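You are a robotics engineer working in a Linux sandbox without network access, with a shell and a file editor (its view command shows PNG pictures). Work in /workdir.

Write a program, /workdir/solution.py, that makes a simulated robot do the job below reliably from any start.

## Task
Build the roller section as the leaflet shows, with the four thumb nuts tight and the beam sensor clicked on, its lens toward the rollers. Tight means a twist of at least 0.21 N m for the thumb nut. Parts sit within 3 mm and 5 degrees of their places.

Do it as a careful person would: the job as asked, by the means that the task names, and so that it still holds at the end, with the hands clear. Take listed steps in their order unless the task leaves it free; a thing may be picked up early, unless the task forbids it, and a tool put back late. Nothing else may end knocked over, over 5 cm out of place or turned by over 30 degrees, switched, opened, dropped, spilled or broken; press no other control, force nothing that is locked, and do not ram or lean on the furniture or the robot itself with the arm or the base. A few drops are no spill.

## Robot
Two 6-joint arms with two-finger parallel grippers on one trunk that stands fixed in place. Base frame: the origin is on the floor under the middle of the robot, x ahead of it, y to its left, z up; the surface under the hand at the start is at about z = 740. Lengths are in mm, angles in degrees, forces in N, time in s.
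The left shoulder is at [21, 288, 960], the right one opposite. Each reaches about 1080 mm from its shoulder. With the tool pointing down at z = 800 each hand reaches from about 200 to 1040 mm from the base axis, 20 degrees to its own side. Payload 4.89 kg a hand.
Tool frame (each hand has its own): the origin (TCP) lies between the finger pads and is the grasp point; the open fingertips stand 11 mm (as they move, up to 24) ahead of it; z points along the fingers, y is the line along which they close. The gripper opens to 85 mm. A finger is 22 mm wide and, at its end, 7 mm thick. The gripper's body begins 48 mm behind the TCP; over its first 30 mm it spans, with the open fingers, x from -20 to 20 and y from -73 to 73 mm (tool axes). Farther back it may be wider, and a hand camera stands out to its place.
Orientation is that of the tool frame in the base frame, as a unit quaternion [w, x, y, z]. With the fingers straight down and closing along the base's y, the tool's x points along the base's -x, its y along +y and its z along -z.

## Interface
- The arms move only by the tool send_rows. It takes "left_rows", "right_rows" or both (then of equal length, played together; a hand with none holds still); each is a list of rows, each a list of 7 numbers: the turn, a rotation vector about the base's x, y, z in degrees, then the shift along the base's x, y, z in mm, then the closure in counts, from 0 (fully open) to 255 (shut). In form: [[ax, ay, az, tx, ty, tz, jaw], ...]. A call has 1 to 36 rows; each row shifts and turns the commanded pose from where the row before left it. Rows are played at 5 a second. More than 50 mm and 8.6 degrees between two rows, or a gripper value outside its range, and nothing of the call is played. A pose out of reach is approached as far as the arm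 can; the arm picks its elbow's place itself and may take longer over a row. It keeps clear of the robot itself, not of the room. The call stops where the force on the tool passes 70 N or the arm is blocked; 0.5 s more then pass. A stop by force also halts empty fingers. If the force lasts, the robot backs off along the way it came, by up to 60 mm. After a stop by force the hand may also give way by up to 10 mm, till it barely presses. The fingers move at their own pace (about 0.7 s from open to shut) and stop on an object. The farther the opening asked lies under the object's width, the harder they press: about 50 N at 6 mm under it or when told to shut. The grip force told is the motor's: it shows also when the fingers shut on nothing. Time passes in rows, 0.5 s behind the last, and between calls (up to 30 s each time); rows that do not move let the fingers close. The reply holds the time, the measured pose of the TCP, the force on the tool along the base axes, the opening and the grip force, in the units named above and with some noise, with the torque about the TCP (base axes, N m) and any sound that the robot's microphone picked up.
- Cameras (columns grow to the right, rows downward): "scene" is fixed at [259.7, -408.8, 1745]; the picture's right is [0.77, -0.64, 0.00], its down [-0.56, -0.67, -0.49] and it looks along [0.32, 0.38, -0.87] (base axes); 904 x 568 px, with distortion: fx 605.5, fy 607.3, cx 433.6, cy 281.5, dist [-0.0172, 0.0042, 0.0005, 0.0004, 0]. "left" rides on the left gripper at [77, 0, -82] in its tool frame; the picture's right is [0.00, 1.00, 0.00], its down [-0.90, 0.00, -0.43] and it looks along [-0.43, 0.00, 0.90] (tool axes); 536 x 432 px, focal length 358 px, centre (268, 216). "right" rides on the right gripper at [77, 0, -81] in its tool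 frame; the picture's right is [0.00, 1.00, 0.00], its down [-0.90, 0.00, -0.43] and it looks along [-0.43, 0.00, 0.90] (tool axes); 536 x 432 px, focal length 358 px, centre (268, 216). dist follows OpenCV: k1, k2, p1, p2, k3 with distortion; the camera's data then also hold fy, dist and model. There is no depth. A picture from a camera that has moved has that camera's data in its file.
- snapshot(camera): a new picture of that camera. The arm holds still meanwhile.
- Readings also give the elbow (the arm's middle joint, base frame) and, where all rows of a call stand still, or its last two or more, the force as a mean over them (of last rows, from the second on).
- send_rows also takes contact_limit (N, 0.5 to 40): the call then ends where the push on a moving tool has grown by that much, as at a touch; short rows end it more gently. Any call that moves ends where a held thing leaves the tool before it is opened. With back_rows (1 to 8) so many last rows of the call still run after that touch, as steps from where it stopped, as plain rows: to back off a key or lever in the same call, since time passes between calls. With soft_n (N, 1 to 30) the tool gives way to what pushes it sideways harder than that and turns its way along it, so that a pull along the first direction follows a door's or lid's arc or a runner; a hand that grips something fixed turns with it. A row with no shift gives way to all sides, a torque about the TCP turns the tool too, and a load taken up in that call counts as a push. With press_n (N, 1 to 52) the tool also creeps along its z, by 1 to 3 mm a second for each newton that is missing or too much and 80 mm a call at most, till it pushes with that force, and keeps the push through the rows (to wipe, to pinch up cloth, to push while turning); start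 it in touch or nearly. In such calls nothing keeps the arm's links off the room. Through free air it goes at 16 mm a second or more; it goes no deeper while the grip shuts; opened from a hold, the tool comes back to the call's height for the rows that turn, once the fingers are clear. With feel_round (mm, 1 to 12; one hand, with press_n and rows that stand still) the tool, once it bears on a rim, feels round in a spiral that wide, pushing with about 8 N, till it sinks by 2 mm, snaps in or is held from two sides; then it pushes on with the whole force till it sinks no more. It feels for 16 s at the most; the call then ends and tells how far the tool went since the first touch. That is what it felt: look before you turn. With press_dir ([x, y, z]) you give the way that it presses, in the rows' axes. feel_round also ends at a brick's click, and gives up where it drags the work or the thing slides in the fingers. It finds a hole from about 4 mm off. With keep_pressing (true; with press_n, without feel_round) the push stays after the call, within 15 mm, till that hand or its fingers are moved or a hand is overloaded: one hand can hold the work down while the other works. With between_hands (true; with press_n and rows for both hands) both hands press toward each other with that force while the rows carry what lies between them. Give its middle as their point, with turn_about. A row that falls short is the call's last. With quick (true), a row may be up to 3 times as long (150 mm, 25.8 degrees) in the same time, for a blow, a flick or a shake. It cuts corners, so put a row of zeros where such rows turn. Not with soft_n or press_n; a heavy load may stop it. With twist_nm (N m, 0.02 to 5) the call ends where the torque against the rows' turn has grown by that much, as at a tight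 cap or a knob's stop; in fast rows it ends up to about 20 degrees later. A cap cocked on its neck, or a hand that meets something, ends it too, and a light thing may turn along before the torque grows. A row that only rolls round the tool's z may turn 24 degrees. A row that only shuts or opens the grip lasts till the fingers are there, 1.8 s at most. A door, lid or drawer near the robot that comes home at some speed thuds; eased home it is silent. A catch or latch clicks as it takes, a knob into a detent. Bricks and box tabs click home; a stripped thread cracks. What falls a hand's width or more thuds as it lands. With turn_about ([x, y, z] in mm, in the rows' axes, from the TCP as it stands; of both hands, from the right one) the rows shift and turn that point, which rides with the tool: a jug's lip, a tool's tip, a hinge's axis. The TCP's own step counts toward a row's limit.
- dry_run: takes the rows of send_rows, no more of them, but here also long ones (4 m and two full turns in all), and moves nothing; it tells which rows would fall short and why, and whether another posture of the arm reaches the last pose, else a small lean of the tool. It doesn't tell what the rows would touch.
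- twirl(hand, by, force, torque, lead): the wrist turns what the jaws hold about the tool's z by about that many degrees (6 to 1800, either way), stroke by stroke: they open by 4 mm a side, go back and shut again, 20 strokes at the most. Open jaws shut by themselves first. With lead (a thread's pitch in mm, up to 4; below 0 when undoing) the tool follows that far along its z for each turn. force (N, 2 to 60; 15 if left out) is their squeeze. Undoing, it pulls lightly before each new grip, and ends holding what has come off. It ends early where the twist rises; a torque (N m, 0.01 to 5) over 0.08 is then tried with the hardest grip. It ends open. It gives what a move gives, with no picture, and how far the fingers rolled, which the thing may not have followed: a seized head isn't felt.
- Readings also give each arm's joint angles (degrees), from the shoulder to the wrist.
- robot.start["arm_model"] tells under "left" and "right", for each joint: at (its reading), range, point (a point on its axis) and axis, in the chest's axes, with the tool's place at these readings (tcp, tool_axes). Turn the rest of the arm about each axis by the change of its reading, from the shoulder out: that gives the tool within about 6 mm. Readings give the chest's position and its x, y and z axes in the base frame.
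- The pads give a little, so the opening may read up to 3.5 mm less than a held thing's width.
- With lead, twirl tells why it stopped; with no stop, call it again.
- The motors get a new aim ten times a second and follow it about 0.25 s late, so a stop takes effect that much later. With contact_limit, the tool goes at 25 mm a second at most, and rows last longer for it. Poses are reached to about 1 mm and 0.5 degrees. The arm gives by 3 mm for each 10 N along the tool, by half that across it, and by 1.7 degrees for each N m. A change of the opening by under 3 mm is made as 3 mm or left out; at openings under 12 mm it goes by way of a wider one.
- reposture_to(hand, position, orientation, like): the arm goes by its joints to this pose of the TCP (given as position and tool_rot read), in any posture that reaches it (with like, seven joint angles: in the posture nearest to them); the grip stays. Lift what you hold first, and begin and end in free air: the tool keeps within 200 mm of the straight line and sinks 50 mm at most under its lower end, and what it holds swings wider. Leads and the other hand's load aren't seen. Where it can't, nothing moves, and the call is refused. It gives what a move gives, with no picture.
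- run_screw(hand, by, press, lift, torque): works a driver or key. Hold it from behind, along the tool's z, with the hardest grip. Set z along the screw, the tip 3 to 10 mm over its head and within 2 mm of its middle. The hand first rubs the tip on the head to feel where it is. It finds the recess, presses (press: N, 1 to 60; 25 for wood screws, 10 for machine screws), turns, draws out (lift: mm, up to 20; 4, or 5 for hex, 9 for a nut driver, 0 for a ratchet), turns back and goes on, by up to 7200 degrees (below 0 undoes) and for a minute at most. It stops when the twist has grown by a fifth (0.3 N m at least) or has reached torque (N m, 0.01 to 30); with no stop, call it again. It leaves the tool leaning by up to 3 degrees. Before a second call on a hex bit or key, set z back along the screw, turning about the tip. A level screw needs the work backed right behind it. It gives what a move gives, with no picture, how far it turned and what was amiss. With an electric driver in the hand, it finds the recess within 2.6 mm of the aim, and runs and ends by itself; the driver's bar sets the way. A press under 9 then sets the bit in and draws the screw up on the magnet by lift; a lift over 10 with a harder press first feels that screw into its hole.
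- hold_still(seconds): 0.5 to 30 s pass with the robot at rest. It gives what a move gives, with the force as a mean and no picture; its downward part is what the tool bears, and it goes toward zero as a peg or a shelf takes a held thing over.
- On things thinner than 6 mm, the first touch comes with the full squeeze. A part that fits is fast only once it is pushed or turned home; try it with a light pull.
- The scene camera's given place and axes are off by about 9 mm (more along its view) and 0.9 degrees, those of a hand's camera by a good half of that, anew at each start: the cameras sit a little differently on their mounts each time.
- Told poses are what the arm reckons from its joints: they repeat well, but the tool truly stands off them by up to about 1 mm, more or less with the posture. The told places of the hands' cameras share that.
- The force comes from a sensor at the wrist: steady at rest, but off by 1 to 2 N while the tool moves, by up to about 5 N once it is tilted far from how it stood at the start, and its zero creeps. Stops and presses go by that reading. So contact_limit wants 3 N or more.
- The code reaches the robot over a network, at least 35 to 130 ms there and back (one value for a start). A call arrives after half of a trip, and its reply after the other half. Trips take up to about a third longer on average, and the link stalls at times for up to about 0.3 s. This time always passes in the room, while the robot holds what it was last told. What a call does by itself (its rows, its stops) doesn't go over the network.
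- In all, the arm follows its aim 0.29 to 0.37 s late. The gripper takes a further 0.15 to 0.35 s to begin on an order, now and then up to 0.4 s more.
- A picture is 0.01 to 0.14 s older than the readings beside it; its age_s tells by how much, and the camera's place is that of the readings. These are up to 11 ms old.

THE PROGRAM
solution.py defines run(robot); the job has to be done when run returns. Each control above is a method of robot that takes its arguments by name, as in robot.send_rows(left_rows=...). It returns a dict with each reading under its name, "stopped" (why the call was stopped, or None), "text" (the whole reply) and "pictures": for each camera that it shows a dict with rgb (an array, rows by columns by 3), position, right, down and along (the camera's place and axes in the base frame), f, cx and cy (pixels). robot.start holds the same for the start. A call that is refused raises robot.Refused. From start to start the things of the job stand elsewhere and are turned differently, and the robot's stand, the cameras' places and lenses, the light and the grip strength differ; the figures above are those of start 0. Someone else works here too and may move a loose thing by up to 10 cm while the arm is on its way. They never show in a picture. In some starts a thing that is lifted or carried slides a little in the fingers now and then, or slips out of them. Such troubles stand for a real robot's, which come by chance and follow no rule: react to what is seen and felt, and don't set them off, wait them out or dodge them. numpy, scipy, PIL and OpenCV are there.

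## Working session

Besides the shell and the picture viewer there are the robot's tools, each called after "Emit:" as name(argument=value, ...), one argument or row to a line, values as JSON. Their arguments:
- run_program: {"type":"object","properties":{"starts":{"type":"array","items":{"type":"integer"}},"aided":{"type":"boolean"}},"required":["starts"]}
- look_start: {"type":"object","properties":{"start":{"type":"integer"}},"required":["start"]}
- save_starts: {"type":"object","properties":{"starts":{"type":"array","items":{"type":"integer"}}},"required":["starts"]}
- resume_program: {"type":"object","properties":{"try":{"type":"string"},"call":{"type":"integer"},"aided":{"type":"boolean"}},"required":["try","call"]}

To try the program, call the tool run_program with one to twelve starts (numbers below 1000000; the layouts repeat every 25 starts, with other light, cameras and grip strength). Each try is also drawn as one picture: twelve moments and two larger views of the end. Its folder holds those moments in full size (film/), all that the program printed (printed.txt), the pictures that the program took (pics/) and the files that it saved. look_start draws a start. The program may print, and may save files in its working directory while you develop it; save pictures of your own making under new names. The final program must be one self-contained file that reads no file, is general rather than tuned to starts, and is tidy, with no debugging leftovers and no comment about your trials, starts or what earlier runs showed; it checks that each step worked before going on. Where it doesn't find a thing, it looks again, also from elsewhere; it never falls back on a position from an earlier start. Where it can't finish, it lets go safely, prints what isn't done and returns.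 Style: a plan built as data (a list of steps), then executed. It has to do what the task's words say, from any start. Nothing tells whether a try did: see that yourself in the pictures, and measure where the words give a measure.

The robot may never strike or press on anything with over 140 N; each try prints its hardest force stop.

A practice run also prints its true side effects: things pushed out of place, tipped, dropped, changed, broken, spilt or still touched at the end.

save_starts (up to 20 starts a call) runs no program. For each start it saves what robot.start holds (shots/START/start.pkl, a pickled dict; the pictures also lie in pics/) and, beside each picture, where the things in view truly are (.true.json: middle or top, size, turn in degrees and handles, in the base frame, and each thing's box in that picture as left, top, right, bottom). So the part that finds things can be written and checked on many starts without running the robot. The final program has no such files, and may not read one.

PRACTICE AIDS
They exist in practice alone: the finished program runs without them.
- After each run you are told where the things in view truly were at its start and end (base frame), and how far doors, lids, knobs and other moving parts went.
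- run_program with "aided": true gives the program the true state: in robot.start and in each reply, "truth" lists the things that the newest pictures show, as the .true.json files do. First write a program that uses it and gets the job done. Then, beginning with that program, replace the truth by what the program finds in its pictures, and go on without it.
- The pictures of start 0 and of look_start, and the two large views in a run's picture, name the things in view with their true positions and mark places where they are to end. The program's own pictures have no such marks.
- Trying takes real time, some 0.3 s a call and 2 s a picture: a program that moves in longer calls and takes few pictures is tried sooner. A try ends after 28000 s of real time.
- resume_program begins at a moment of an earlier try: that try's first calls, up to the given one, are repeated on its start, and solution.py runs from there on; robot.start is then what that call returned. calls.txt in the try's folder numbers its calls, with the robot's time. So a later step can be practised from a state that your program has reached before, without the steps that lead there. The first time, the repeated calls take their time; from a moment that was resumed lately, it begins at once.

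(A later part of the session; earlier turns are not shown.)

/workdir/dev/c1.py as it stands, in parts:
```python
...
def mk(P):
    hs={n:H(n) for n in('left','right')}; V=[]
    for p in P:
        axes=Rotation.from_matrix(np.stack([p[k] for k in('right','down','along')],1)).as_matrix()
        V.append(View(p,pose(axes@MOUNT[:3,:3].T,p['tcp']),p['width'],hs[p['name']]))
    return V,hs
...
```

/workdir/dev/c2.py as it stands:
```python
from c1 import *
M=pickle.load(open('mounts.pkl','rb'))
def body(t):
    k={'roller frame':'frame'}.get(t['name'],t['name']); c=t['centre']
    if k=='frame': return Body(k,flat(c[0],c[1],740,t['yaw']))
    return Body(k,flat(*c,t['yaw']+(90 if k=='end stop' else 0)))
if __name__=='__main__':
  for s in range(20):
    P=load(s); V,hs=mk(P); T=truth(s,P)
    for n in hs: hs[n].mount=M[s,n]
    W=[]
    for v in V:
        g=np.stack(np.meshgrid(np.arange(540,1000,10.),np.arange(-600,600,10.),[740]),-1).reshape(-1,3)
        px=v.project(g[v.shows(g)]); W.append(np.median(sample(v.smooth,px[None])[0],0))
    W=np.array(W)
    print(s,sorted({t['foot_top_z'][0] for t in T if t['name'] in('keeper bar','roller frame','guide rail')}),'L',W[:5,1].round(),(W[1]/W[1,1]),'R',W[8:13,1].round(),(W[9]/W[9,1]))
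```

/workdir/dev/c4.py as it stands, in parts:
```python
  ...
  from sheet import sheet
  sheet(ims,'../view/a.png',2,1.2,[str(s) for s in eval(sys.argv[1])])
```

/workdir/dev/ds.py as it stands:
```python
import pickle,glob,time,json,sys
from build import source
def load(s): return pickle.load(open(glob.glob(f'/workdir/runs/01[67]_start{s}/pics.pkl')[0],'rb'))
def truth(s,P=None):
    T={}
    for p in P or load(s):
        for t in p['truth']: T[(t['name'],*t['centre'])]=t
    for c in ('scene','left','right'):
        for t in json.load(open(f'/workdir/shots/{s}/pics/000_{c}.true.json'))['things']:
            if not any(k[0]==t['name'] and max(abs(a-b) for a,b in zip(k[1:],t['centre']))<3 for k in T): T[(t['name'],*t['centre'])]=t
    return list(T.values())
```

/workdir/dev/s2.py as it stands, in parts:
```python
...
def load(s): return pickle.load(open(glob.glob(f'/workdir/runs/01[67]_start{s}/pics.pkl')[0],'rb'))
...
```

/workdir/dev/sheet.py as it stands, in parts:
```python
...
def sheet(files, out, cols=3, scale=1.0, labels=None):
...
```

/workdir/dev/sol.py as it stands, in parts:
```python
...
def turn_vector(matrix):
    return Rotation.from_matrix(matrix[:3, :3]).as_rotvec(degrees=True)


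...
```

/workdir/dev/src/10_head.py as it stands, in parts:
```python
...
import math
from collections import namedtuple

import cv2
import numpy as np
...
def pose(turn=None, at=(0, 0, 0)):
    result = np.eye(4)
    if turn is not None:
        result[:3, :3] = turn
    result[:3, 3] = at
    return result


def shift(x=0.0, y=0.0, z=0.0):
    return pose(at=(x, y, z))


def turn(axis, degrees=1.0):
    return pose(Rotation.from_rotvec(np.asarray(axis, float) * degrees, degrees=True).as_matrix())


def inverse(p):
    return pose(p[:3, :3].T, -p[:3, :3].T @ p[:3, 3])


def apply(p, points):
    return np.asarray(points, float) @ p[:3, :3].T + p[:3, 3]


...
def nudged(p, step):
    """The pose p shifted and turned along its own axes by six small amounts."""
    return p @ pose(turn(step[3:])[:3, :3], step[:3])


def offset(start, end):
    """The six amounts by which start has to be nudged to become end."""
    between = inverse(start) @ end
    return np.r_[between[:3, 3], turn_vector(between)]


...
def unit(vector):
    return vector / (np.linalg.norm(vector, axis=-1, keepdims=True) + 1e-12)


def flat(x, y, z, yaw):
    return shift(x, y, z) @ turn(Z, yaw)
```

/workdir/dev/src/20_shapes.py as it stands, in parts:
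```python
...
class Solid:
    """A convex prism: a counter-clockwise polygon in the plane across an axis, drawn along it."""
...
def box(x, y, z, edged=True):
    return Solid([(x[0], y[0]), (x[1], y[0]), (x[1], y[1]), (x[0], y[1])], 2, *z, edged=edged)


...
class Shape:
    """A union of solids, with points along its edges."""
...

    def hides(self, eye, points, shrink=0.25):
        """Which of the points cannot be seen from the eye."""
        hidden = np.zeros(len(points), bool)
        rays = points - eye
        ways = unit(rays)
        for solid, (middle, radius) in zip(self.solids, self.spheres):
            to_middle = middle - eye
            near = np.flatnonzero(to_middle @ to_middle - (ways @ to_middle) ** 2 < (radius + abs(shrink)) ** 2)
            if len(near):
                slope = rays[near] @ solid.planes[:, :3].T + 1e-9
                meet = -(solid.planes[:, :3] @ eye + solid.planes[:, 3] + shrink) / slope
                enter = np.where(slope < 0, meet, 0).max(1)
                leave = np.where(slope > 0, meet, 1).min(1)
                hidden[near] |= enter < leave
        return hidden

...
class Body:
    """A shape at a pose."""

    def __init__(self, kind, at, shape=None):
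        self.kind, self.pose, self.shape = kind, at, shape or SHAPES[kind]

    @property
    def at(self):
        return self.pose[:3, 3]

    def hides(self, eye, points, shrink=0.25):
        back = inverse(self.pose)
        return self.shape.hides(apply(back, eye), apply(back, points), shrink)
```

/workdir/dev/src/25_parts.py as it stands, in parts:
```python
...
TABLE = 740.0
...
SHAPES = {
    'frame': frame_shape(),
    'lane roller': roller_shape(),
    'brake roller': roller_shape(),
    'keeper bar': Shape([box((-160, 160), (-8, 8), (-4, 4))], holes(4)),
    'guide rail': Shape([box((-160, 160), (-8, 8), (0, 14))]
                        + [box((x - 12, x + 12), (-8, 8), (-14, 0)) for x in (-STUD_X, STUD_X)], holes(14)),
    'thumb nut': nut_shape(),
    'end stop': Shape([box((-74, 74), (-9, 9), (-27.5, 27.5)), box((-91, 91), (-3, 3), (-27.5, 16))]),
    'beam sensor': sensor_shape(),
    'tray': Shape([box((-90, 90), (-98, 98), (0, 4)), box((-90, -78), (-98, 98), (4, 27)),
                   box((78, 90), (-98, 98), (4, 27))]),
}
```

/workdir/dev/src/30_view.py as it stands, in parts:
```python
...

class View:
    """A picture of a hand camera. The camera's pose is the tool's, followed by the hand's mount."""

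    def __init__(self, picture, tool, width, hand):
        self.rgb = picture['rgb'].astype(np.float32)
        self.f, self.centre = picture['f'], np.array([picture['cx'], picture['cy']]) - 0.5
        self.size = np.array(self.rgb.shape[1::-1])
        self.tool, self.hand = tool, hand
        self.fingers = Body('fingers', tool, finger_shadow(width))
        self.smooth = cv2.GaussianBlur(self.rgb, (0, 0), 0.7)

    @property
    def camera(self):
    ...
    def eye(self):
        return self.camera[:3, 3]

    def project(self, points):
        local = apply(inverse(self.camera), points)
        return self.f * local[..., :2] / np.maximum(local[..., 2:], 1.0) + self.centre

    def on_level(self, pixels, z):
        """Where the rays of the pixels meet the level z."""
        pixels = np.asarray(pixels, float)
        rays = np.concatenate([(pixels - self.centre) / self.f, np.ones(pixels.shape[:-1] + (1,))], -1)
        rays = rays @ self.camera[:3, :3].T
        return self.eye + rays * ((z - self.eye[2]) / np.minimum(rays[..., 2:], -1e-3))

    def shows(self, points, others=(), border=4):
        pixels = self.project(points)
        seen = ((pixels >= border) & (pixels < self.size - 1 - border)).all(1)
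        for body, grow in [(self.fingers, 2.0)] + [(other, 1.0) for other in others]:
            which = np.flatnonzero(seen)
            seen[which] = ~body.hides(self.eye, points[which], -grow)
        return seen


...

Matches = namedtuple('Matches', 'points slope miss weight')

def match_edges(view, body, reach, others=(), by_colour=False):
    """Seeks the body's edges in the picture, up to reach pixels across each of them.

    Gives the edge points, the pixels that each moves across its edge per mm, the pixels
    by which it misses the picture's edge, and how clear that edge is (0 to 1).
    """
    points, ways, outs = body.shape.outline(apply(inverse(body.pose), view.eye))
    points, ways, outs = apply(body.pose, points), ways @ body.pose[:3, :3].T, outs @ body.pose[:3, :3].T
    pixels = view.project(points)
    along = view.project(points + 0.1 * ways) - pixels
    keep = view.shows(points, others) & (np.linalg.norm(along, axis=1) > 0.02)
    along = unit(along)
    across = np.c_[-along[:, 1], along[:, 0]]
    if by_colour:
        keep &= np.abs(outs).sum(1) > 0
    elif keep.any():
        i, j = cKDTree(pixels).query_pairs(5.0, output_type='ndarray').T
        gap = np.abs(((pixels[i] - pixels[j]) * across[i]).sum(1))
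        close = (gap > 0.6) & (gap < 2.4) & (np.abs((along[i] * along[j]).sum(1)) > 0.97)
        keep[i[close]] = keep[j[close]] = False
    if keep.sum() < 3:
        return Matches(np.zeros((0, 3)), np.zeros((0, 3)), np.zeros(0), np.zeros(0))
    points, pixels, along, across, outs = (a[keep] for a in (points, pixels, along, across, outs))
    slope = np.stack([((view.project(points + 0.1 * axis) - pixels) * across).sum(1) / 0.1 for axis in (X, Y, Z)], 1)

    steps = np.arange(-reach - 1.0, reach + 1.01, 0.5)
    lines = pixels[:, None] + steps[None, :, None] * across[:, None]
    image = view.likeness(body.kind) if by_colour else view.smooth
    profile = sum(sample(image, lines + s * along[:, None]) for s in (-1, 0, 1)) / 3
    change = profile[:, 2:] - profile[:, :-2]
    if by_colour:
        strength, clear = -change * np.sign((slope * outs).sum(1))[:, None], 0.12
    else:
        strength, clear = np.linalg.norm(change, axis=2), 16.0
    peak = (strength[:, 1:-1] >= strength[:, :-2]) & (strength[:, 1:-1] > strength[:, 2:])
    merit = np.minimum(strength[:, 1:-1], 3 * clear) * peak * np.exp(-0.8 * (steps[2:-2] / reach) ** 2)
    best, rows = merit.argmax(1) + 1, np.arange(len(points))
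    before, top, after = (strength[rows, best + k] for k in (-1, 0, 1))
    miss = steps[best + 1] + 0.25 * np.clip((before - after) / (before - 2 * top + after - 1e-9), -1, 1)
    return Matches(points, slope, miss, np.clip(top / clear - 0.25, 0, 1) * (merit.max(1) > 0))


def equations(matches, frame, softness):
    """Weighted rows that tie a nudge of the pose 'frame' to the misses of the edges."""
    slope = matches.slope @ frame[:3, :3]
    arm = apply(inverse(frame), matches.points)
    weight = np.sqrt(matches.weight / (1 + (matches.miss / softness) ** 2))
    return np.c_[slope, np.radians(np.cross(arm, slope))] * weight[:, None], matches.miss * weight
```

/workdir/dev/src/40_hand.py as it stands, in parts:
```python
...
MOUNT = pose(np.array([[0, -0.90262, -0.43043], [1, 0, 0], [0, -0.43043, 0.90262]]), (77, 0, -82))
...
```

```bash
cd /workdir/dev; python3 - <<'E'
import re
p='src/10_head.py'; s=open(p).read()
s=s.replace("from collections import namedtuple\n","from collections import namedtuple\nfrom functools import cached_property, lru_cache\n")
s+='''

def ramp(values, low, high):
    return np.clip((values - low) / (high - low), 0, 1)
'''
open(p,'w').write(s)

p='src/20_shapes.py'; s=open(p).read()
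s=s.replace('''        return self.shape.hides(apply(back, eye), apply(back, points), shrink)
''','''        return self.shape.hides(apply(back, eye), apply(back, points), shrink)

    def draw_top(self, heights, corner, cell=1.0):
        """Raises a map of heights, whose first cell lies at corner, to the body's top."""
        back = inverse(self.pose)
        for solid in self.shape.solids:
            spots = (apply(self.pose, solid.corners)[:, :2] - corner) / cell
            i, j = np.maximum(np.ceil(spots.min(0)), 0).astype(int)
            k, m = np.minimum(np.floor(spots.max(0)) + 1, heights.shape).astype(int)
            if i < k and j < m:
                x, y = corner[0] + cell * np.arange(i, k)[:, None], corner[1] + cell * np.arange(j, m)
                top, bottom = np.inf, -np.inf
                for a, b, c, d in solid.planes @ back:
                    level = -(a * x + b * y + d) / (c if abs(c) > 1e-6 else 1e-6)
                    top, bottom = (top, np.maximum(bottom, level)) if c < -1e-6 else (np.minimum(top, level), bottom)
                np.maximum(heights[i:k, j:m], np.where(top > bottom, top, -np.inf), out=heights[i:k, j:m])
''')
open(p,'w').write(s)

p='src/25_parts.py'; s=open(p).read()
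s=s.replace('''                   box((78, 90), (-98, 98), (4, 27))]),
''','''                   box((78, 90), (-98, 98), (4, 27))]),
    'leaflet': Shape([Solid([(0, 0), (220, 0), (220, 190), (1, 1)], 0, -210, 210)], spacing=8.0),
''')
open(p,'w').write(s)

p='src/30_view.py'; s=open(p).read()
s=s.replace('''class View:''','''# How much a pixel looks like a kind of thing. Its light is 1 and its two tints are 0 on the bare bench.
LOOKS = {
    'frame': lambda light, red, gold: ramp(-red - gold, 0.27, 0.4),
    'tray': lambda light, red, gold: ramp(gold, 0.04, 0.1) * ramp(-gold, -0.4, -0.3) * ramp(-red, -0.3, -0.2),
    'leaflet': lambda light, red, gold: ramp(0.3 * (light - 1) - red - gold, 0.04, 0.14) * ramp(light, 0.8, 0.95),
    'lane roller': lambda light, red, gold: (np.maximum(ramp(-red - gold, 0.04, 0.12), ramp(-light, -0.75, -0.55))
                                             * ramp(red + gold, -0.45, -0.33) * ramp(-red - gold, -0.3, -0.15)),
    'brake roller': lambda light, red, gold: ramp(red, 0.15, 0.3) * ramp(gold, 0.04, 0.11) * ramp(-gold, -0.4, -0.3),
    'keeper bar': lambda light, red, gold: (ramp(0.3 * (light - 1) - red - gold, 0.06, 0.18) * ramp(light, 0.8, 1)
                                            * ramp(red + gold, -0.4, -0.3)),
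    'guide rail': lambda light, red, gold: ramp(gold - 0.8 * red, 0.1, 0.22) * ramp(red, -0.25, -0.15),
    'thumb nut': lambda light, red, gold: ramp(-light, -0.92, -0.72) * ramp(-abs(red + gold + 0.1), -0.35, -0.22),
    'end stop': lambda light, red, gold: ramp(red, 0.25, 0.45) * ramp(-gold, -0.14, -0.07),
    'beam sensor': lambda light, red, gold: ramp(-red, 0.16, 0.3) * ramp(gold, -0.12, -0.03),
}


class View:''')
s=s.replace('''        self.smooth = cv2.GaussianBlur(self.rgb, (0, 0), 0.7)
''','''        self.smooth = cv2.GaussianBlur(self.rgb, (0, 0), 0.7)
        self.looks = {}
''')
s=s.replace('''    def shows(self''','''    @cached_property
    def pixels(self):
        return np.stack(np.meshgrid(np.arange(self.size[0]), np.arange(self.size[1])), -1)

    @cached_property
    def uncovered(self):
        """1 where the fingers are not in the way, else 0."""
        mask = np.ones(self.size[::-1], np.uint8)
        for solid in self.fingers.shape.solids:
            corners = self.project(apply(self.tool, solid.corners)).clip(-1e4, 1e4)
            cv2.fillConvexPoly(mask, cv2.convexHull(corners.astype(np.int32)), 0)
        return cv2.erode(mask, np.ones((13, 13), np.uint8)).astype(np.float32)

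    @cached_property
    def tints(self):
        """Light, red over green and green over blue, all against the colour of the bench."""
        spots, colours = self.on_level(self.pixels[::6, ::6], TABLE), self.smooth[::6, ::6]
        r, g, b = np.moveaxis(colours + 1, 2, 0)
        bench = (self.uncovered[::6, ::6] > 0) & (abs(spots[..., 0] - 820) < 320) & (abs(spots[..., 1]) < 620)
        beige = bench & (abs(r / g - 1.13) < 0.17) & (abs(b / g - 0.84) < 0.14) & (g > 60)
        r, g, b = np.moveaxis(self.smooth / np.median(colours[beige if beige.sum() > 50 else g > 0], 0), 2, 0)
        most = np.maximum(np.maximum(r, g), b) + 0.08
        return (r + g + b) / 3, (r - g) / most, (g - b) / most

    def likeness(self, kind):
        if kind not in self.looks:
            look = LOOKS[kind](*self.tints).astype(np.float32)
            self.looks[kind] = cv2.morphologyEx(look, cv2.MORPH_CLOSE, np.ones((3, 3), np.uint8))
        return self.looks[kind]

    def shows(self''')
s=s.replace("Matches = namedtuple('Matches', 'points slope miss weight')","Matches = namedtuple('Matches', 'points ways slope miss weight')")
s=s.replace("return Matches(np.zeros((0, 3)), np.zeros((0, 3)), np.zeros(0), np.zeros(0))","return Matches(*np.zeros((3, 0, 3)), *np.zeros((2, 0)))")
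s=s.replace("points, pixels, along, across, outs = (a[keep] for a in (points, pixels, along, across, outs))","points, ways, pixels, along, across, outs = (a[keep] for a in (points, ways, pixels, along, across, outs))")
s=s.replace("return Matches(points, slope, miss,","return Matches(points, ways, slope, miss,")
s=s.replace("""    Gives the edge points, the pixels that each moves across its edge per mm, the pixels
    by which it misses the picture's edge, and how clear that edge is (0 to 1).""","""    Gives the edge points, their directions, the pixels that each moves across its edge per mm,
    the pixels by which it misses the picture's edge, and how clear that edge is (0 to 1).""")
open(p,'w').write(s)
E
cat > src/35_find.py <<'E'


# ------------------------------------------------------------------------------------ finding things

BENCH = ((380.0, -760.0), (1240.0, 760.0))


def chart(views, kind, level, area, cell):
    """A map, on a level, of how much each spot looks like the kind. Steep looks count most."""
    size = tuple(int(n) for n in np.subtract(area[1], area[0])[::-1] / cell)
    to_base = np.array([[0, cell, area[0][0]], [cell, 0, area[0][1]], [0, 0, level], [0, 0, 1]])
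    total, weight = np.zeros((2, size[1], size[0]), np.float32)
    for view in views:
        lens = np.array([[view.f, 0, view.centre[0]], [0, view.f, view.centre[1]], [0, 0, 1]])
        warp = lens @ inverse(view.camera)[:3] @ to_base
        steep = (unit(view.on_level(view.pixels, level) - view.eye)[..., 2] ** 12 * view.uncovered).astype(np.float32)
        for layer, image in ((total, view.likeness(kind) * steep), (weight, steep)):
            layer += cv2.warpPerspective(image, warp, size, flags=cv2.INTER_LINEAR | cv2.WARP_INVERSE_MAP)
    return (total + 0.3e-3) / (weight + 1e-3)


def stencil(body, cell):
    """Weights that are positive on the body, as seen from above, and negative around it."""
    half = int((np.linalg.norm(body.shape.corners @ body.pose[:2, :3].T, axis=1).max() + 14) / cell)
    heights = np.full((6 * half + 3,) * 2, -np.inf)
    body.draw_top(heights, np.full(2, -(half + 1 / 3) * cell), cell / 3)
    if body.kind == 'leaflet':
        heights[heights > body.at[2] + 12] = np.nan
    gap = cv2.distanceTransform(np.isinf(heights).astype(np.uint8), cv2.DIST_L2, 3) * cell / 3
    inside, around = np.isfinite(heights), (gap > 3) & (gap < 11)
    if body.kind == 'leaflet':
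        around &= cv2.distanceTransform((~inside).astype(np.uint8), cv2.DIST_L2, 3) * cell / 3 < 11
    weights = inside / inside.sum() - around / around.sum()
    return 9 * cv2.resize(weights, (2 * half + 1,) * 2, interpolation=cv2.INTER_AREA).astype(np.float32)


def spot(views, kind, rest, level, area, count):
    """The best few guesses of where a thing of the kind lies in the resting pose rest."""
    radius = np.linalg.norm(SHAPES[kind].corners @ rest[:2, :3].T, axis=1).max()
    cell = 1.5 if radius < 40 else 3.0
    look = chart(views, kind, level, area, cell)
    weights = stencil(Body(kind, rest), cell)
    middle = (len(weights) // 2,) * 2
    best, best_yaw = np.zeros((2, *look.shape), np.float32)
    period = {'thumb nut': 1, 'leaflet': 360}.get(kind, 180)
    for yaw in np.arange(0, period, min(15.0, math.degrees(6 / radius))):
        turned = cv2.warpAffine(weights, cv2.getRotationMatrix2D(middle, yaw, 1), weights.shape)
        score = cv2.filter2D(look, -1, turned)
        best_yaw[score > best] = yaw
        np.maximum(best, score, out=best)
    guesses = []
    while len(guesses) < count and best.max() > 0.2:
        cell_at = np.unravel_index(best.argmax(), best.shape)
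        body = Body(kind, flat(*(np.add(area[0], cell * np.array(cell_at))), TABLE, best_yaw[cell_at]) @ rest)
        guesses.append((float(best[cell_at]), body))
        taken = np.full(best.shape, -np.inf)
        body.draw_top(taken, area[0], cell)
        best[cv2.dilate(np.isfinite(taken).astype(np.uint8), np.ones((7, 7), np.uint8)) > 0] = 0
    return guesses


def fit(body, views, leeway, others=(), coarse=(8, 5, 4), fine=(3, 2, 2)):
    """Moves the body till its edges lie on those in the pictures.

    Leeway tells how far it may be off at first, along and about its own axes. The coarse
    rounds go by the body's colour, the fine ones by any edge.
    """
    first, stiffness = body.pose, 1 / np.square(leeway)
    for reach, by_colour in [(r, True) for r in coarse] + [(r, False) for r in fine]:
        matrix, pull = np.diag(stiffness), -stiffness * offset(first, body.pose)
        for view in views:
            rows, misses = equations(match_edges(view, body, reach, others, by_colour), body.pose, reach / 4)
            matrix, pull = matrix + rows.T @ rows / 4, pull + rows.T @ misses / 4
        body.pose = nudged(body.pose, np.linalg.solve(matrix, pull))


def support(body, views, others=()):
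    """The share of the body's edges that the pictures bear out, along it and across it alike."""
    hits, counts = np.zeros((2, 2))
    for view in views:
        matches = match_edges(view, body, 2, others)
        lengthwise = np.abs(matches.ways @ body.pose[:3, 0]) > 0.7
        scale = np.linalg.norm(matches.slope, axis=1)
        good = matches.weight * (np.abs(matches.miss) < 0.6 + 0.5 * scale)
        hits += good[lengthwise].sum(), good[~lengthwise].sum()
        counts += lengthwise.sum(), (~lengthwise).sum()
    return float(np.sqrt(np.prod(hits / (counts + 3))))


def best_views(body, views, count=3):
    """The pictures that show most of the body, and largest."""
    points = apply(body.pose, body.shape.corners)
    worth = [view.shows(points).mean() ** 2 / np.linalg.norm(view.eye - body.at) for view in views]
    return [views[i] for i in np.argsort(worth)[::-1][:count] if worth[i] > 0]
E
cat > d1.py <<'E'
from c2 import *
REST={'frame':(np.eye(4),25),'tray':(np.eye(4),8),'leaflet':(np.eye(4),0),'lane roller':(shift(z=18),18),'brake roller':(shift(z=18),18),'keeper bar':(shift(z=4),6),'guide rail':(shift(z=14),22),
'thumb nut':(shift(z=8),10),'end stop':(shift(z=28),28),'beam sensor':(shift(z=11)@turn(Y,90),11)}
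def setup(s):
    P=load(s); V,hs=mk(P)
    for n in hs: hs[n].mount=M[s,n]
    return P,V,hs
if __name__=='__main__':
  ims=[]
  for s in eval(sys.argv[1]):
    P,V,hs=setup(s); V=V[:5]+V[8:13]
    for k in eval(sys.argv[2]):
        t=time.time(); c=chart(V,k,740+REST[k][1],BENCH,2.5); im=np.repeat((c*255).astype(np.uint8)[:,:,None],3,2)
        for sc,b in spot(V,k,REST[k][0],740+REST[k][1],BENCH,10 if k=='lane roller' else 5):
            q=(b.at[:2]-BENCH[0])/2.5; e=(apply(b.pose,[40,0,0])[:2]-BENCH[0])/2.5
            cv2.line(im,(int(q[1]),int(q[0])),(int(e[1]),int(e[0])),(0,0,255),1); cv2.putText(im,'%d'%(sc*100),(int(q[1]),int(q[0])-8),0,.45,(0,255,0),1)
        ims.append(im); print(k,'%.1f'%(time.time()-t),end=' ')
  from sheet import sheet
  sheet(ims,'../view/a.png',3,1,['']*len(ims))
E
python3 d1.py "[13]" "list(REST)"
```

```text
frame 1.8 tray 1.5 leaflet 3.1 lane roller 1.2 brake roller 1.2 keeper bar 1.4 guide rail 1.5 thumb nut 1.1 end stop 1.3 beam sensor 1.3 
```

View /workdir/view/a.png

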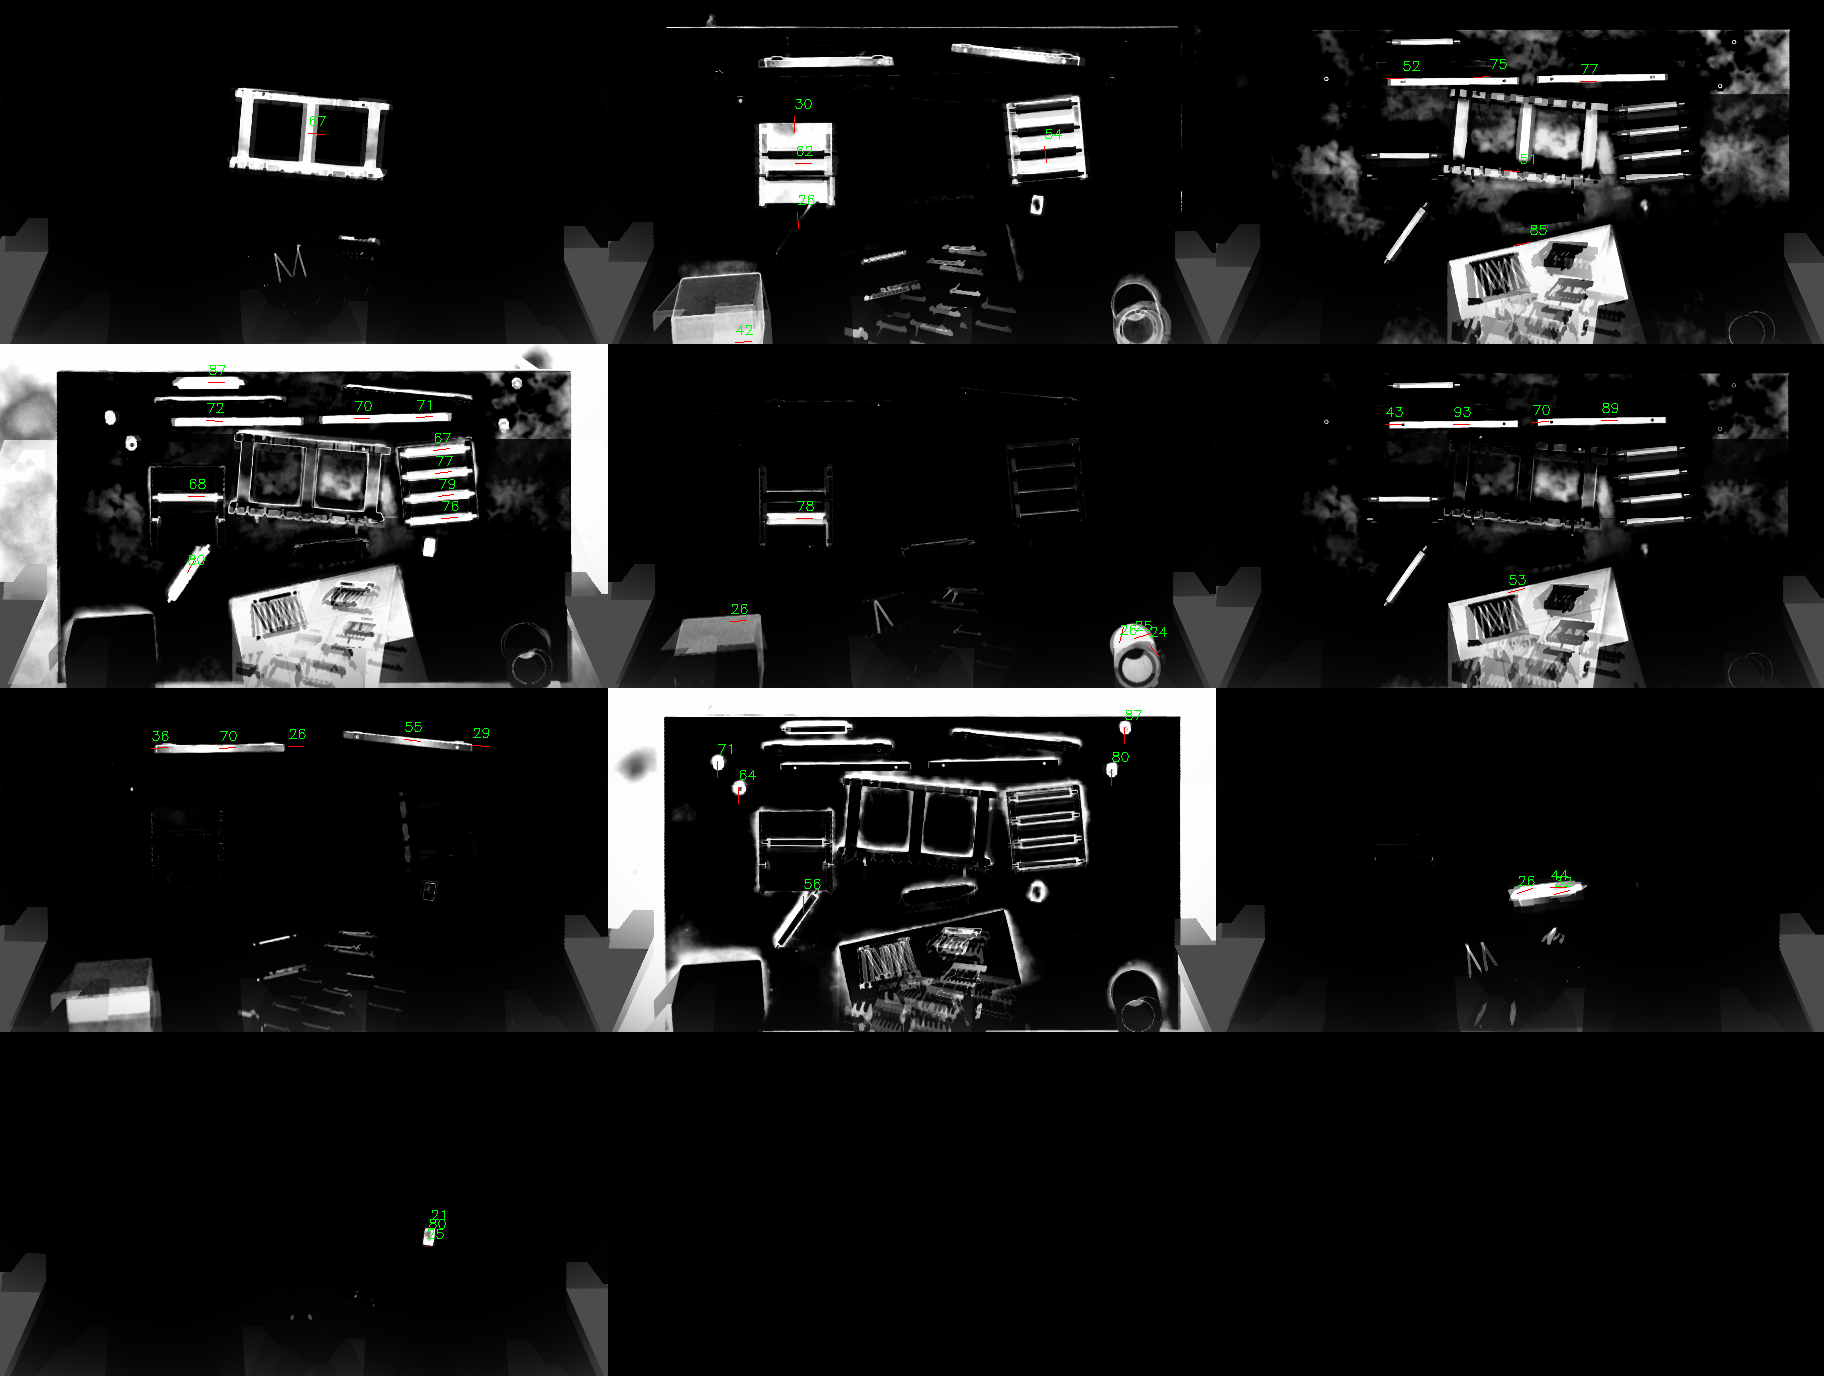

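```bash
cd /workdir/dev; python3 - <<'E'
p='src/30_view.py'; s=open(p).read()
s=s.replace('''    @cached_property
    def tints(self):''','''    @cached_property
    def steepness(self):
        """A weight for each pixel that falls off quickly as its ray leaves the vertical."""
        return (unit(self.on_level(self.pixels, TABLE) - self.eye)[..., 2] ** 12 * self.uncovered).astype(np.float32)

    @cached_property
    def tints(self):''')
open(p,'w').write(s)
p='src/35_find.py'; s=open(p).read()
s=s.replace('''        steep = (unit(view.on_level(view.pixels, level) - view.eye)[..., 2] ** 12 * view.uncovered).astype(np.float32)
        for layer, image in ((total, view.likeness(kind) * steep), (weight, steep)):''','''        for layer, image in ((total, view.likeness(kind) * view.steepness), (weight, view.steepness)):''')
a=s.index('def stencil'); b=s.index('def fit')
s=s[:a]+'''def stencil(body, level, cell):
    """Weights that are positive on the body, as seen from above, and negative around it.

    What stands high above the level is left out, for it shifts with the viewpoint.
    """
    def distance_to(cells):
        return cv2.distanceTransform((~cells).astype(np.uint8), cv2.DIST_L2, 3) * cell / 3

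    half = int((body.radius + 14) / cell)
    heights = np.full((6 * half + 3,) * 2, -np.inf)
    body.draw_top(heights, np.full(2, -(half + 1 / 3) * cell), cell / 3)
    inside = np.isfinite(heights) & (heights < level + 32)
    around = (distance_to(np.isfinite(heights)) > 3) & (distance_to(inside) < 11)
    weights = inside / inside.sum() - around / around.sum()
    return 9 * cv2.resize(weights, (2 * half + 1,) * 2, interpolation=cv2.INTER_AREA).astype(np.float32)


def spot(views, kind, rest, area, count):
    """The best few guesses, with their scores, of where a thing of the kind lies in the pose rest."""
    model = Body(kind, rest)
    level = SEARCH[kind].level or rest[2, 3]
    cell = 1.5 if model.radius < 40 else 3.0
    look, weights = chart(views, kind, TABLE + level, area, cell), stencil(model, level, cell)
    best, best_yaw = np.zeros((2, *look.shape), np.float32)
    for yaw in np.arange(*SEARCH[kind].yaws, min(15.0, math.degrees(6 / model.radius))):
        turned = cv2.warpAffine(weights, cv2.getRotationMatrix2D((len(weights) // 2,) * 2, yaw, 1), weights.shape)
        score = cv2.filter2D(look, -1, turned)
        best_yaw[score > best] = yaw
        np.maximum(best, score, out=best)
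    guesses = []
    while len(guesses) < count and best.max() > 0.2:
        peak = np.unravel_index(best.argmax(), best.shape)
        body = Body(kind, flat(*(area[0] + cell * np.array(peak)), TABLE, best_yaw[peak]) @ rest)
        guesses.append((float(best[peak]), body))
        taken = np.full(best.shape, -np.inf)
        taken[peak] = 0
        body.draw_top(taken, area[0], cell)
        best[cv2.dilate(np.isfinite(taken).astype(np.uint8), np.ones((7, 7), np.uint8)) > 0] = 0
    return guesses


'''+s[b:]
s=s.replace('''BENCH = ((380.0, -760.0), (1240.0, 760.0))
''','''BENCH = np.array([(380.0, -760.0), (1240.0, 760.0)])

# How many there are of a kind, the poses in which it can rest, the level on which it is sought if
# that isn't its middle, the headings to try, and how far it may be from a first guess.
Search = namedtuple('Search', 'count rests level yaws leeway')
LYING, LEANING = (10, 10, 0.5, 0.2, 0.2, 10), (10, 10, 8, 0.01, 5, 10)
SEARCH = {
    'frame': Search(1, [shift()], 25, (0, 180), LYING),
    'leaflet': Search(1, [shift()], 1, (-135, -45), (20, 20, 0.5, 5, 0.2, 10)),
    'tray': Search(2, [shift(), turn(Z, 90)], 10, (-45, 45), LYING),
    'lane roller': Search(7, [shift(z=17)], None, (0, 180), LEANING),
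    'brake roller': Search(1, [shift(z=17)], None, (0, 180), LEANING),
    'keeper bar': Search(2, [shift(z=4)], None, (0, 180), LYING),
    'guide rail': Search(2, [shift(z=14)], 22, (0, 180), LYING),
    'thumb nut': Search(4, [shift(z=8)], None, (0, 1), (10, 10, 0.5, 0.2, 0.2, 30)),
    'end stop': Search(1, [shift(z=28)], None, (0, 180), LYING),
    'beam sensor': Search(1, [shift(z=11) @ turn(Y, 90)], None, (0, 180), (0.5, 10, 10, 20, 0.2, 0.2)),
}
''')
s+='''

def calibrate(hand, views, frame):
    """Finds how the hand's camera really sits, from pictures of the frame taken from many sides.

    The unknowns are the frame's pose, the camera's mount and a little play of the arm at each picture.
    """
    told, standing = [view.tool for view in views], frame.pose
    count = 12 + 6 * len(views)
    for reach, by_colour in [(r, True) for r in (20, 14, 10, 7, 5, 4)] + [(r, False) for r in (3, 3, 2, 2, 2)]:
        play = np.repeat((0.05, 0.01) if by_colour else (0.3, 0.03), 3)
        leeway = np.r_[30, 30, 0.03, 0.01, 0.01, 30, 5, 5, 5, 0.6, 0.6, 0.6, np.tile(play, len(views))]
        strayed = [offset(standing, frame.pose), offset(MOUNT, hand.mount)]
        strayed += [offset(tool, view.tool) for tool, view in zip(told, views)]
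        matrix, pull = np.diag(leeway ** -2), -np.concatenate(strayed) / leeway ** 2
        for i, view in enumerate(views):
            matches = match_edges(view, frame, reach, by_colour=by_colour)
            (own, misses), (mount, _), (arm, _) = (equations(matches, axes, reach / 4)
                                                   for axes in (frame.pose, view.camera, view.tool))
            rows = np.zeros((len(misses), count))
            rows[:, :12], rows[:, 12 + 6 * i:18 + 6 * i] = np.c_[own, -mount], -arm
            matrix, pull = matrix + rows.T @ rows, pull + rows.T @ misses
        steps = np.linalg.solve(matrix, pull).reshape(-1, 6)
        frame.pose, hand.mount = nudged(frame.pose, steps[0]), nudged(hand.mount, steps[1])
        for view, step in zip(views, steps[2:]):
            view.tool = nudged(view.tool, step)
'''
open(p,'w').write(s)
p='src/20_shapes.py'; s=open(p).read()
s=s.replace('''    def hides(self, eye, points, shrink=0.25):
        back''','''    @property
    def radius(self):
        """How far the body extends from its origin, as seen from above."""
        return np.linalg.norm(self.shape.corners @ self.pose[:2, :3].T, axis=1).max()

    def hides(self, eye, points, shrink=0.25):
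        back''')
open(p,'w').write(s)
E
cat > d2.py <<'E'
from c1 import *
out={}
for s in range(20):
    P=load(s); V,hs=mk(P); T=truth(s,P); f=[t for t in T if t['name']=='roller frame'][0]
    t0=time.time(); sc,g=spot(V[:5]+V[8:13],'frame',shift(),BENCH,1)[0]; t1=time.time()-t0
    for n,o in (('left',0),('right',8)):
        fr=Body('frame',g.pose); t0=time.time(); W=[V[o+i] for i in (3,4,5,6,7)]
        calibrate(hs[n],W,fr)
        sup=[]
        for fl in (0,180):
            b=Body('frame',fr.pose@turn(Z,fl)); m=[match_edges(v,b,2) for v in W]
            good=np.concatenate([x.weight*(abs(x.miss)<1) for x in m]); loc=apply(inverse(b.pose),np.vstack([x.points for x in m]))
            e=(abs(abs(loc[:,0])-175)<8)&(loc[:,2]>17)
            sup.append((good[e].mean(),b,good.mean()))
        sup.sort(key=lambda a:-a[0]); fr=sup[0][1]
        out[s,n]=hs[n].mount; out[s,n,'f']=fr.pose
        print(s,n[0],'%.2f'%sc,(g.at[:2]-fr.at[:2]).round(),offset(MOUNT,hs[n].mount),(fr.at-[*f['centre'][:2],740]).round(1),(turn_vector(fr.pose)-[0,0,f['yaw']]).round(2),'%.2f %.2f %.2f %.1f %.1fs'%(sup[0][0],sup[1][0],support(fr,W),t1,time.time()-t0))
pickle.dump(out,open('mounts.pkl','wb'))
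E
python3 d2.py
```

```text
0 l 0.58 [-0. -2.] [ 3.13  1.44 -4.59 -0.22 -0.19 -0.05] [0.4 0.8 0. ] [ 0.    0.   -0.23] 0.84 0.30 0.90 1.3 0.5s
0 r 0.58 [ 0. -2.] [ 2.18 -0.06 -3.66 -0.23 -0.12  0.49] [-0.3  0.5  0. ] [ 0.   0.  -0.3] 0.85 0.31 0.91 1.3 0.5s
1 l 0.71 [-1.  0.] [-0.54  2.91 11.15  0.03  0.18 -0.18] [-0.6  0.5  0. ] [-0.    0.   -0.28] 0.82 0.29 0.91 1.1 0.4s
1 r 0.71 [-2.  1.] [-1.43 -2.07  6.82  0.28 -0.11  0.05] [-0.4  0.1  0. ] [-0.    0.   -0.24] 0.85 0.30 0.92 1.1 0.4s
2 l 0.64 [ 2. -2.] [-0.29 -3.91  2.15  0.08  0.2   0.  ] [ 0.1  0.1 -0. ] [-0.   -0.   -0.36] 0.82 0.26 0.88 1.1 0.5s
2 r 0.64 [ 2. -2.] [ 5.01 -0.05  6.28 -0.07 -0.03  0.24] [ 0.1 -0.   0. ] [ 0.   -0.   -0.46] 0.70 0.41 0.85 1.1 0.4s
3 l 0.67 [-1.  4.] [-1.19 -4.29  4.66 -0.41 -0.53 -0.12] [-0.9  0.3  0. ] [-0.    0.   -0.02] 0.85 0.30 0.89 1.1 0.4s
3 r 0.67 [-2.  4.] [ 0.76  3.69  2.71 -0.26 -0.58 -0.02] [-0.5  0.3 -0. ] [0.   0.   0.02] 0.77 0.35 0.85 1.1 0.5s
4 l 0.65 [4. 3.] [-2.37 -1.16  5.4   0.39  0.01  0.11] [-0.8  0.4  0. ] [-0.    0.    0.43] 0.82 0.21 0.88 1.1 0.5s
4 r 0.65 [3. 2.] [ 0.92 -2.98 -5.02 -0.31 -0.58  0.01] [-0.5  0.6 -0. ] [0.   0.01 0.56] 0.76 0.34 0.89 1.1 0.5s
5 l 0.55 [-0.  3.] [-3.47  2.72  1.47  0.22  0.21  0.36] [ 0.2 -0.5  0. ] [-0.   -0.   -0.12] 0.86 0.31 0.90 1.1 0.5s
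5 r 0.55 [-0.  3.] [-5.27  2.51  5.99  0.44 -0.12  0.3 ] [ 0.3 -0.1  0. ] [ 0.   -0.   -0.24] 0.84 0.40 0.91 1.1 0.5s
6 l 0.64 [ 0. -1.] [ 0.57 -2.06 -3.2  -0.13  0.32 -0.51] [-0.3  0.6  0. ] [0.01 0.   0.06] 0.69 0.26 0.80 1.1 0.4s
6 r 0.64 [ 0. -0.] [-1.48 -1.5  12.77 -0.19 -0.11  0.25] [-0.   0.2  0. ] [0.   0.   0.02] 0.83 0.33 0.90 1.1 0.4s
7 l 0.53 [-2.  2.] [ 2.48  1.77 -8.63 -0.33  0.21  0.53] [ 0.6 -0.4 -0. ] [ 0.01 -0.   -0.22] 0.87 0.37 0.90 1.1 0.5s
7 r 0.53 [-1.  3.] [-5.99  1.74 -7.14 -0.84 -0.09  0.25] [ 0.4 -0.7 -0. ] [ 0.  -0.  -0.3] 0.79 0.35 0.89 1.1 0.5s
8 l 0.63 [ 3. -1.] [-2.85 -5.45 -1.14 -0.09  0.44  0.02] [-0.  0.  0.] [ 0.   -0.   -0.13] 0.80 0.25 0.84 1.1 0.5s
8 r 0.63 [ 3. -2.] [-3.69 -0.72 -6.51 -0.19  0.19  0.22] [-0.3  0.6 -0. ] [ 0.  -0.  -0.1] 0.81 0.30 0.87 1.1 0.5s
9 l 0.58 [1. 4.] [-1.54 -1.77  2.04  0.16 -0.75 -0.64] [ 0.5 -0.1 -0. ] [ 0.   -0.   -0.01] 0.85 0.28 0.90 1.1 0.5s
9 r 0.58 [2. 4.] [-0.19  0.04 -3.09 -0.5  -0.29  0.33] [-0.5 -0.3 -0. ] [-0.    0.   -0.02] 0.79 0.32 0.88 1.1 0.5s
10 l 0.67 [6. 2.] [  0.33  -3.91 -10.     0.02   0.04   0.43] [-0.2  0.6 -0. ] [ 0.   -0.    0.02] 0.71 0.29 0.84 1.1 0.5s
10 r 0.67 [5. 3.] [-5.17 -3.75 -3.24 -0.03 -0.18 -0.08] [ 0.7 -0.2  0. ] [ 0.    0.   -0.16] 0.79 0.28 0.88 1.1 0.5s
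11 l 0.46 [5. 0.] [-3.89 -7.13  3.71 -0.28 -0.52  0.34] [-0.2  1.   0. ] [-0.    0.   -0.21] 0.80 0.29 0.89 1.1 0.5s
11 r 0.46 [5. 1.] [-1.49 -2.12  5.58  0.39  0.22 -0.32] [0.1 0.2 0. ] [ 0.  -0.  -0.2] 0.85 0.32 0.91 1.1 0.5s
12 l 0.65 [-2. -5.] [ 4.38  1.44  9.69 -0.15  0.01 -0.14] [-0.8 -0.5  0. ] [-0.01  0.   -0.13] 0.82 0.33 0.90 1.1 0.5s
12 r 0.65 [-3. -4.] [-1.45 -2.71 -4.05 -0.16  0.35 -0.06] [-0.4 -0.6 -0. ] [-0.01  0.    0.1 ] 0.88 0.39 0.91 1.1 0.5s
13 l 0.63 [ 2. -1.] [ 0.87 -2.32 -2.67  0.08 -0.09 -0.06] [ 0.3  0.  -0. ] [-0.    0.    0.12] 0.81 0.26 0.92 1.1 0.5s
13 r 0.63 [ 2. -1.] [-2.13  2.99 -3.73  0.19 -0.08  0.62] [-0.3 -0.4  0. ] [-0.    0.    0.24] 0.87 0.40 0.92 1.1 0.5s
14 l 0.67 [-1. -2.] [ 3.82  1.   -1.21  0.01  0.03 -0.09] [-0.4  0.4  0. ] [-0.    0.   -0.12] 0.83 0.28 0.90 1.1 0.5s
14 r 0.67 [-0. -2.] [ 0.37  5.42  9.39  0.62 -0.   -0.21] [-0.6  0.2 -0. ] [ 0.   -0.   -0.14] 0.82 0.34 0.89 1.1 0.5s
15 l 0.56 [ 2. -1.] [ 3.16  4.26  6.79  0.19 -0.22  0.48] [-0.3 -0.5  0. ] [-0.01 -0.    0.45] 0.74 0.23 0.88 1.1 0.4s
15 r 0.56 [ 2. -2.] [ 5.41 -6.99  0.47 -0.17 -0.37  0.13] [ 0.4 -0.3  0. ] [-0.  -0.   0.4] 0.89 0.32 0.91 1.1 0.4s
16 l 0.35 [-3.  8.] [-1.    1.08  1.87 -0.24 -0.42  0.03] [ 0.6 -0.6  0. ] [-0.   -0.   -0.06] 0.91 0.30 0.92 1.0 0.4s
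16 r 0.35 [-3.  7.] [ 5.93  1.9   6.84 -0.19  0.3  -0.1 ] [ 0.7 -0.1  0. ] [ 0.   -0.01 -0.07] 0.81 0.40 0.90 1.0 0.4s
17 l 0.61 [ 8. -3.] [  1.77  -3.19 -12.22  -0.    -0.08   0.  ] [-0.2 -0.5 -0. ] [-0.    0.    0.39] 0.83 0.33 0.89 1.1 0.4s
17 r 0.61 [ 8. -2.] [ 2.19  0.44 -9.14  0.35 -0.31  0.05] [ 0.4 -1.   0. ] [-0.   -0.    0.47] 0.74 0.30 0.81 1.1 0.5s
18 l 0.51 [-4. -4.] [ 2.27  2.83 -0.58  0.06 -0.27 -0.24] [ 1.   0.4 -0. ] [-0.01 -0.    0.44] 0.82 0.29 0.90 1.1 0.5s
18 r 0.51 [-3. -5.] [ 3.49  3.79  2.21 -0.12  0.33  0.29] [-0.2  1.2 -0. ] [-0.   -0.01  0.42] 0.79 0.35 0.89 1.1 0.5s
19 l 0.61 [-1. -2.] [ 2.84  4.51 -6.01 -0.27  0.19  1.02] [ 0.2  0.9 -0. ] [0.01 0.   0.08] 0.79 0.35 0.88 1.1 0.5s
19 r 0.61 [-1. -2.] [ 1.89 -0.53  4.29  0.17 -0.22 -0.29] [-0.   0.7  0. ] [ 0.    0.   -0.11] 0.73 0.42 0.89 1.1 0.5s
```

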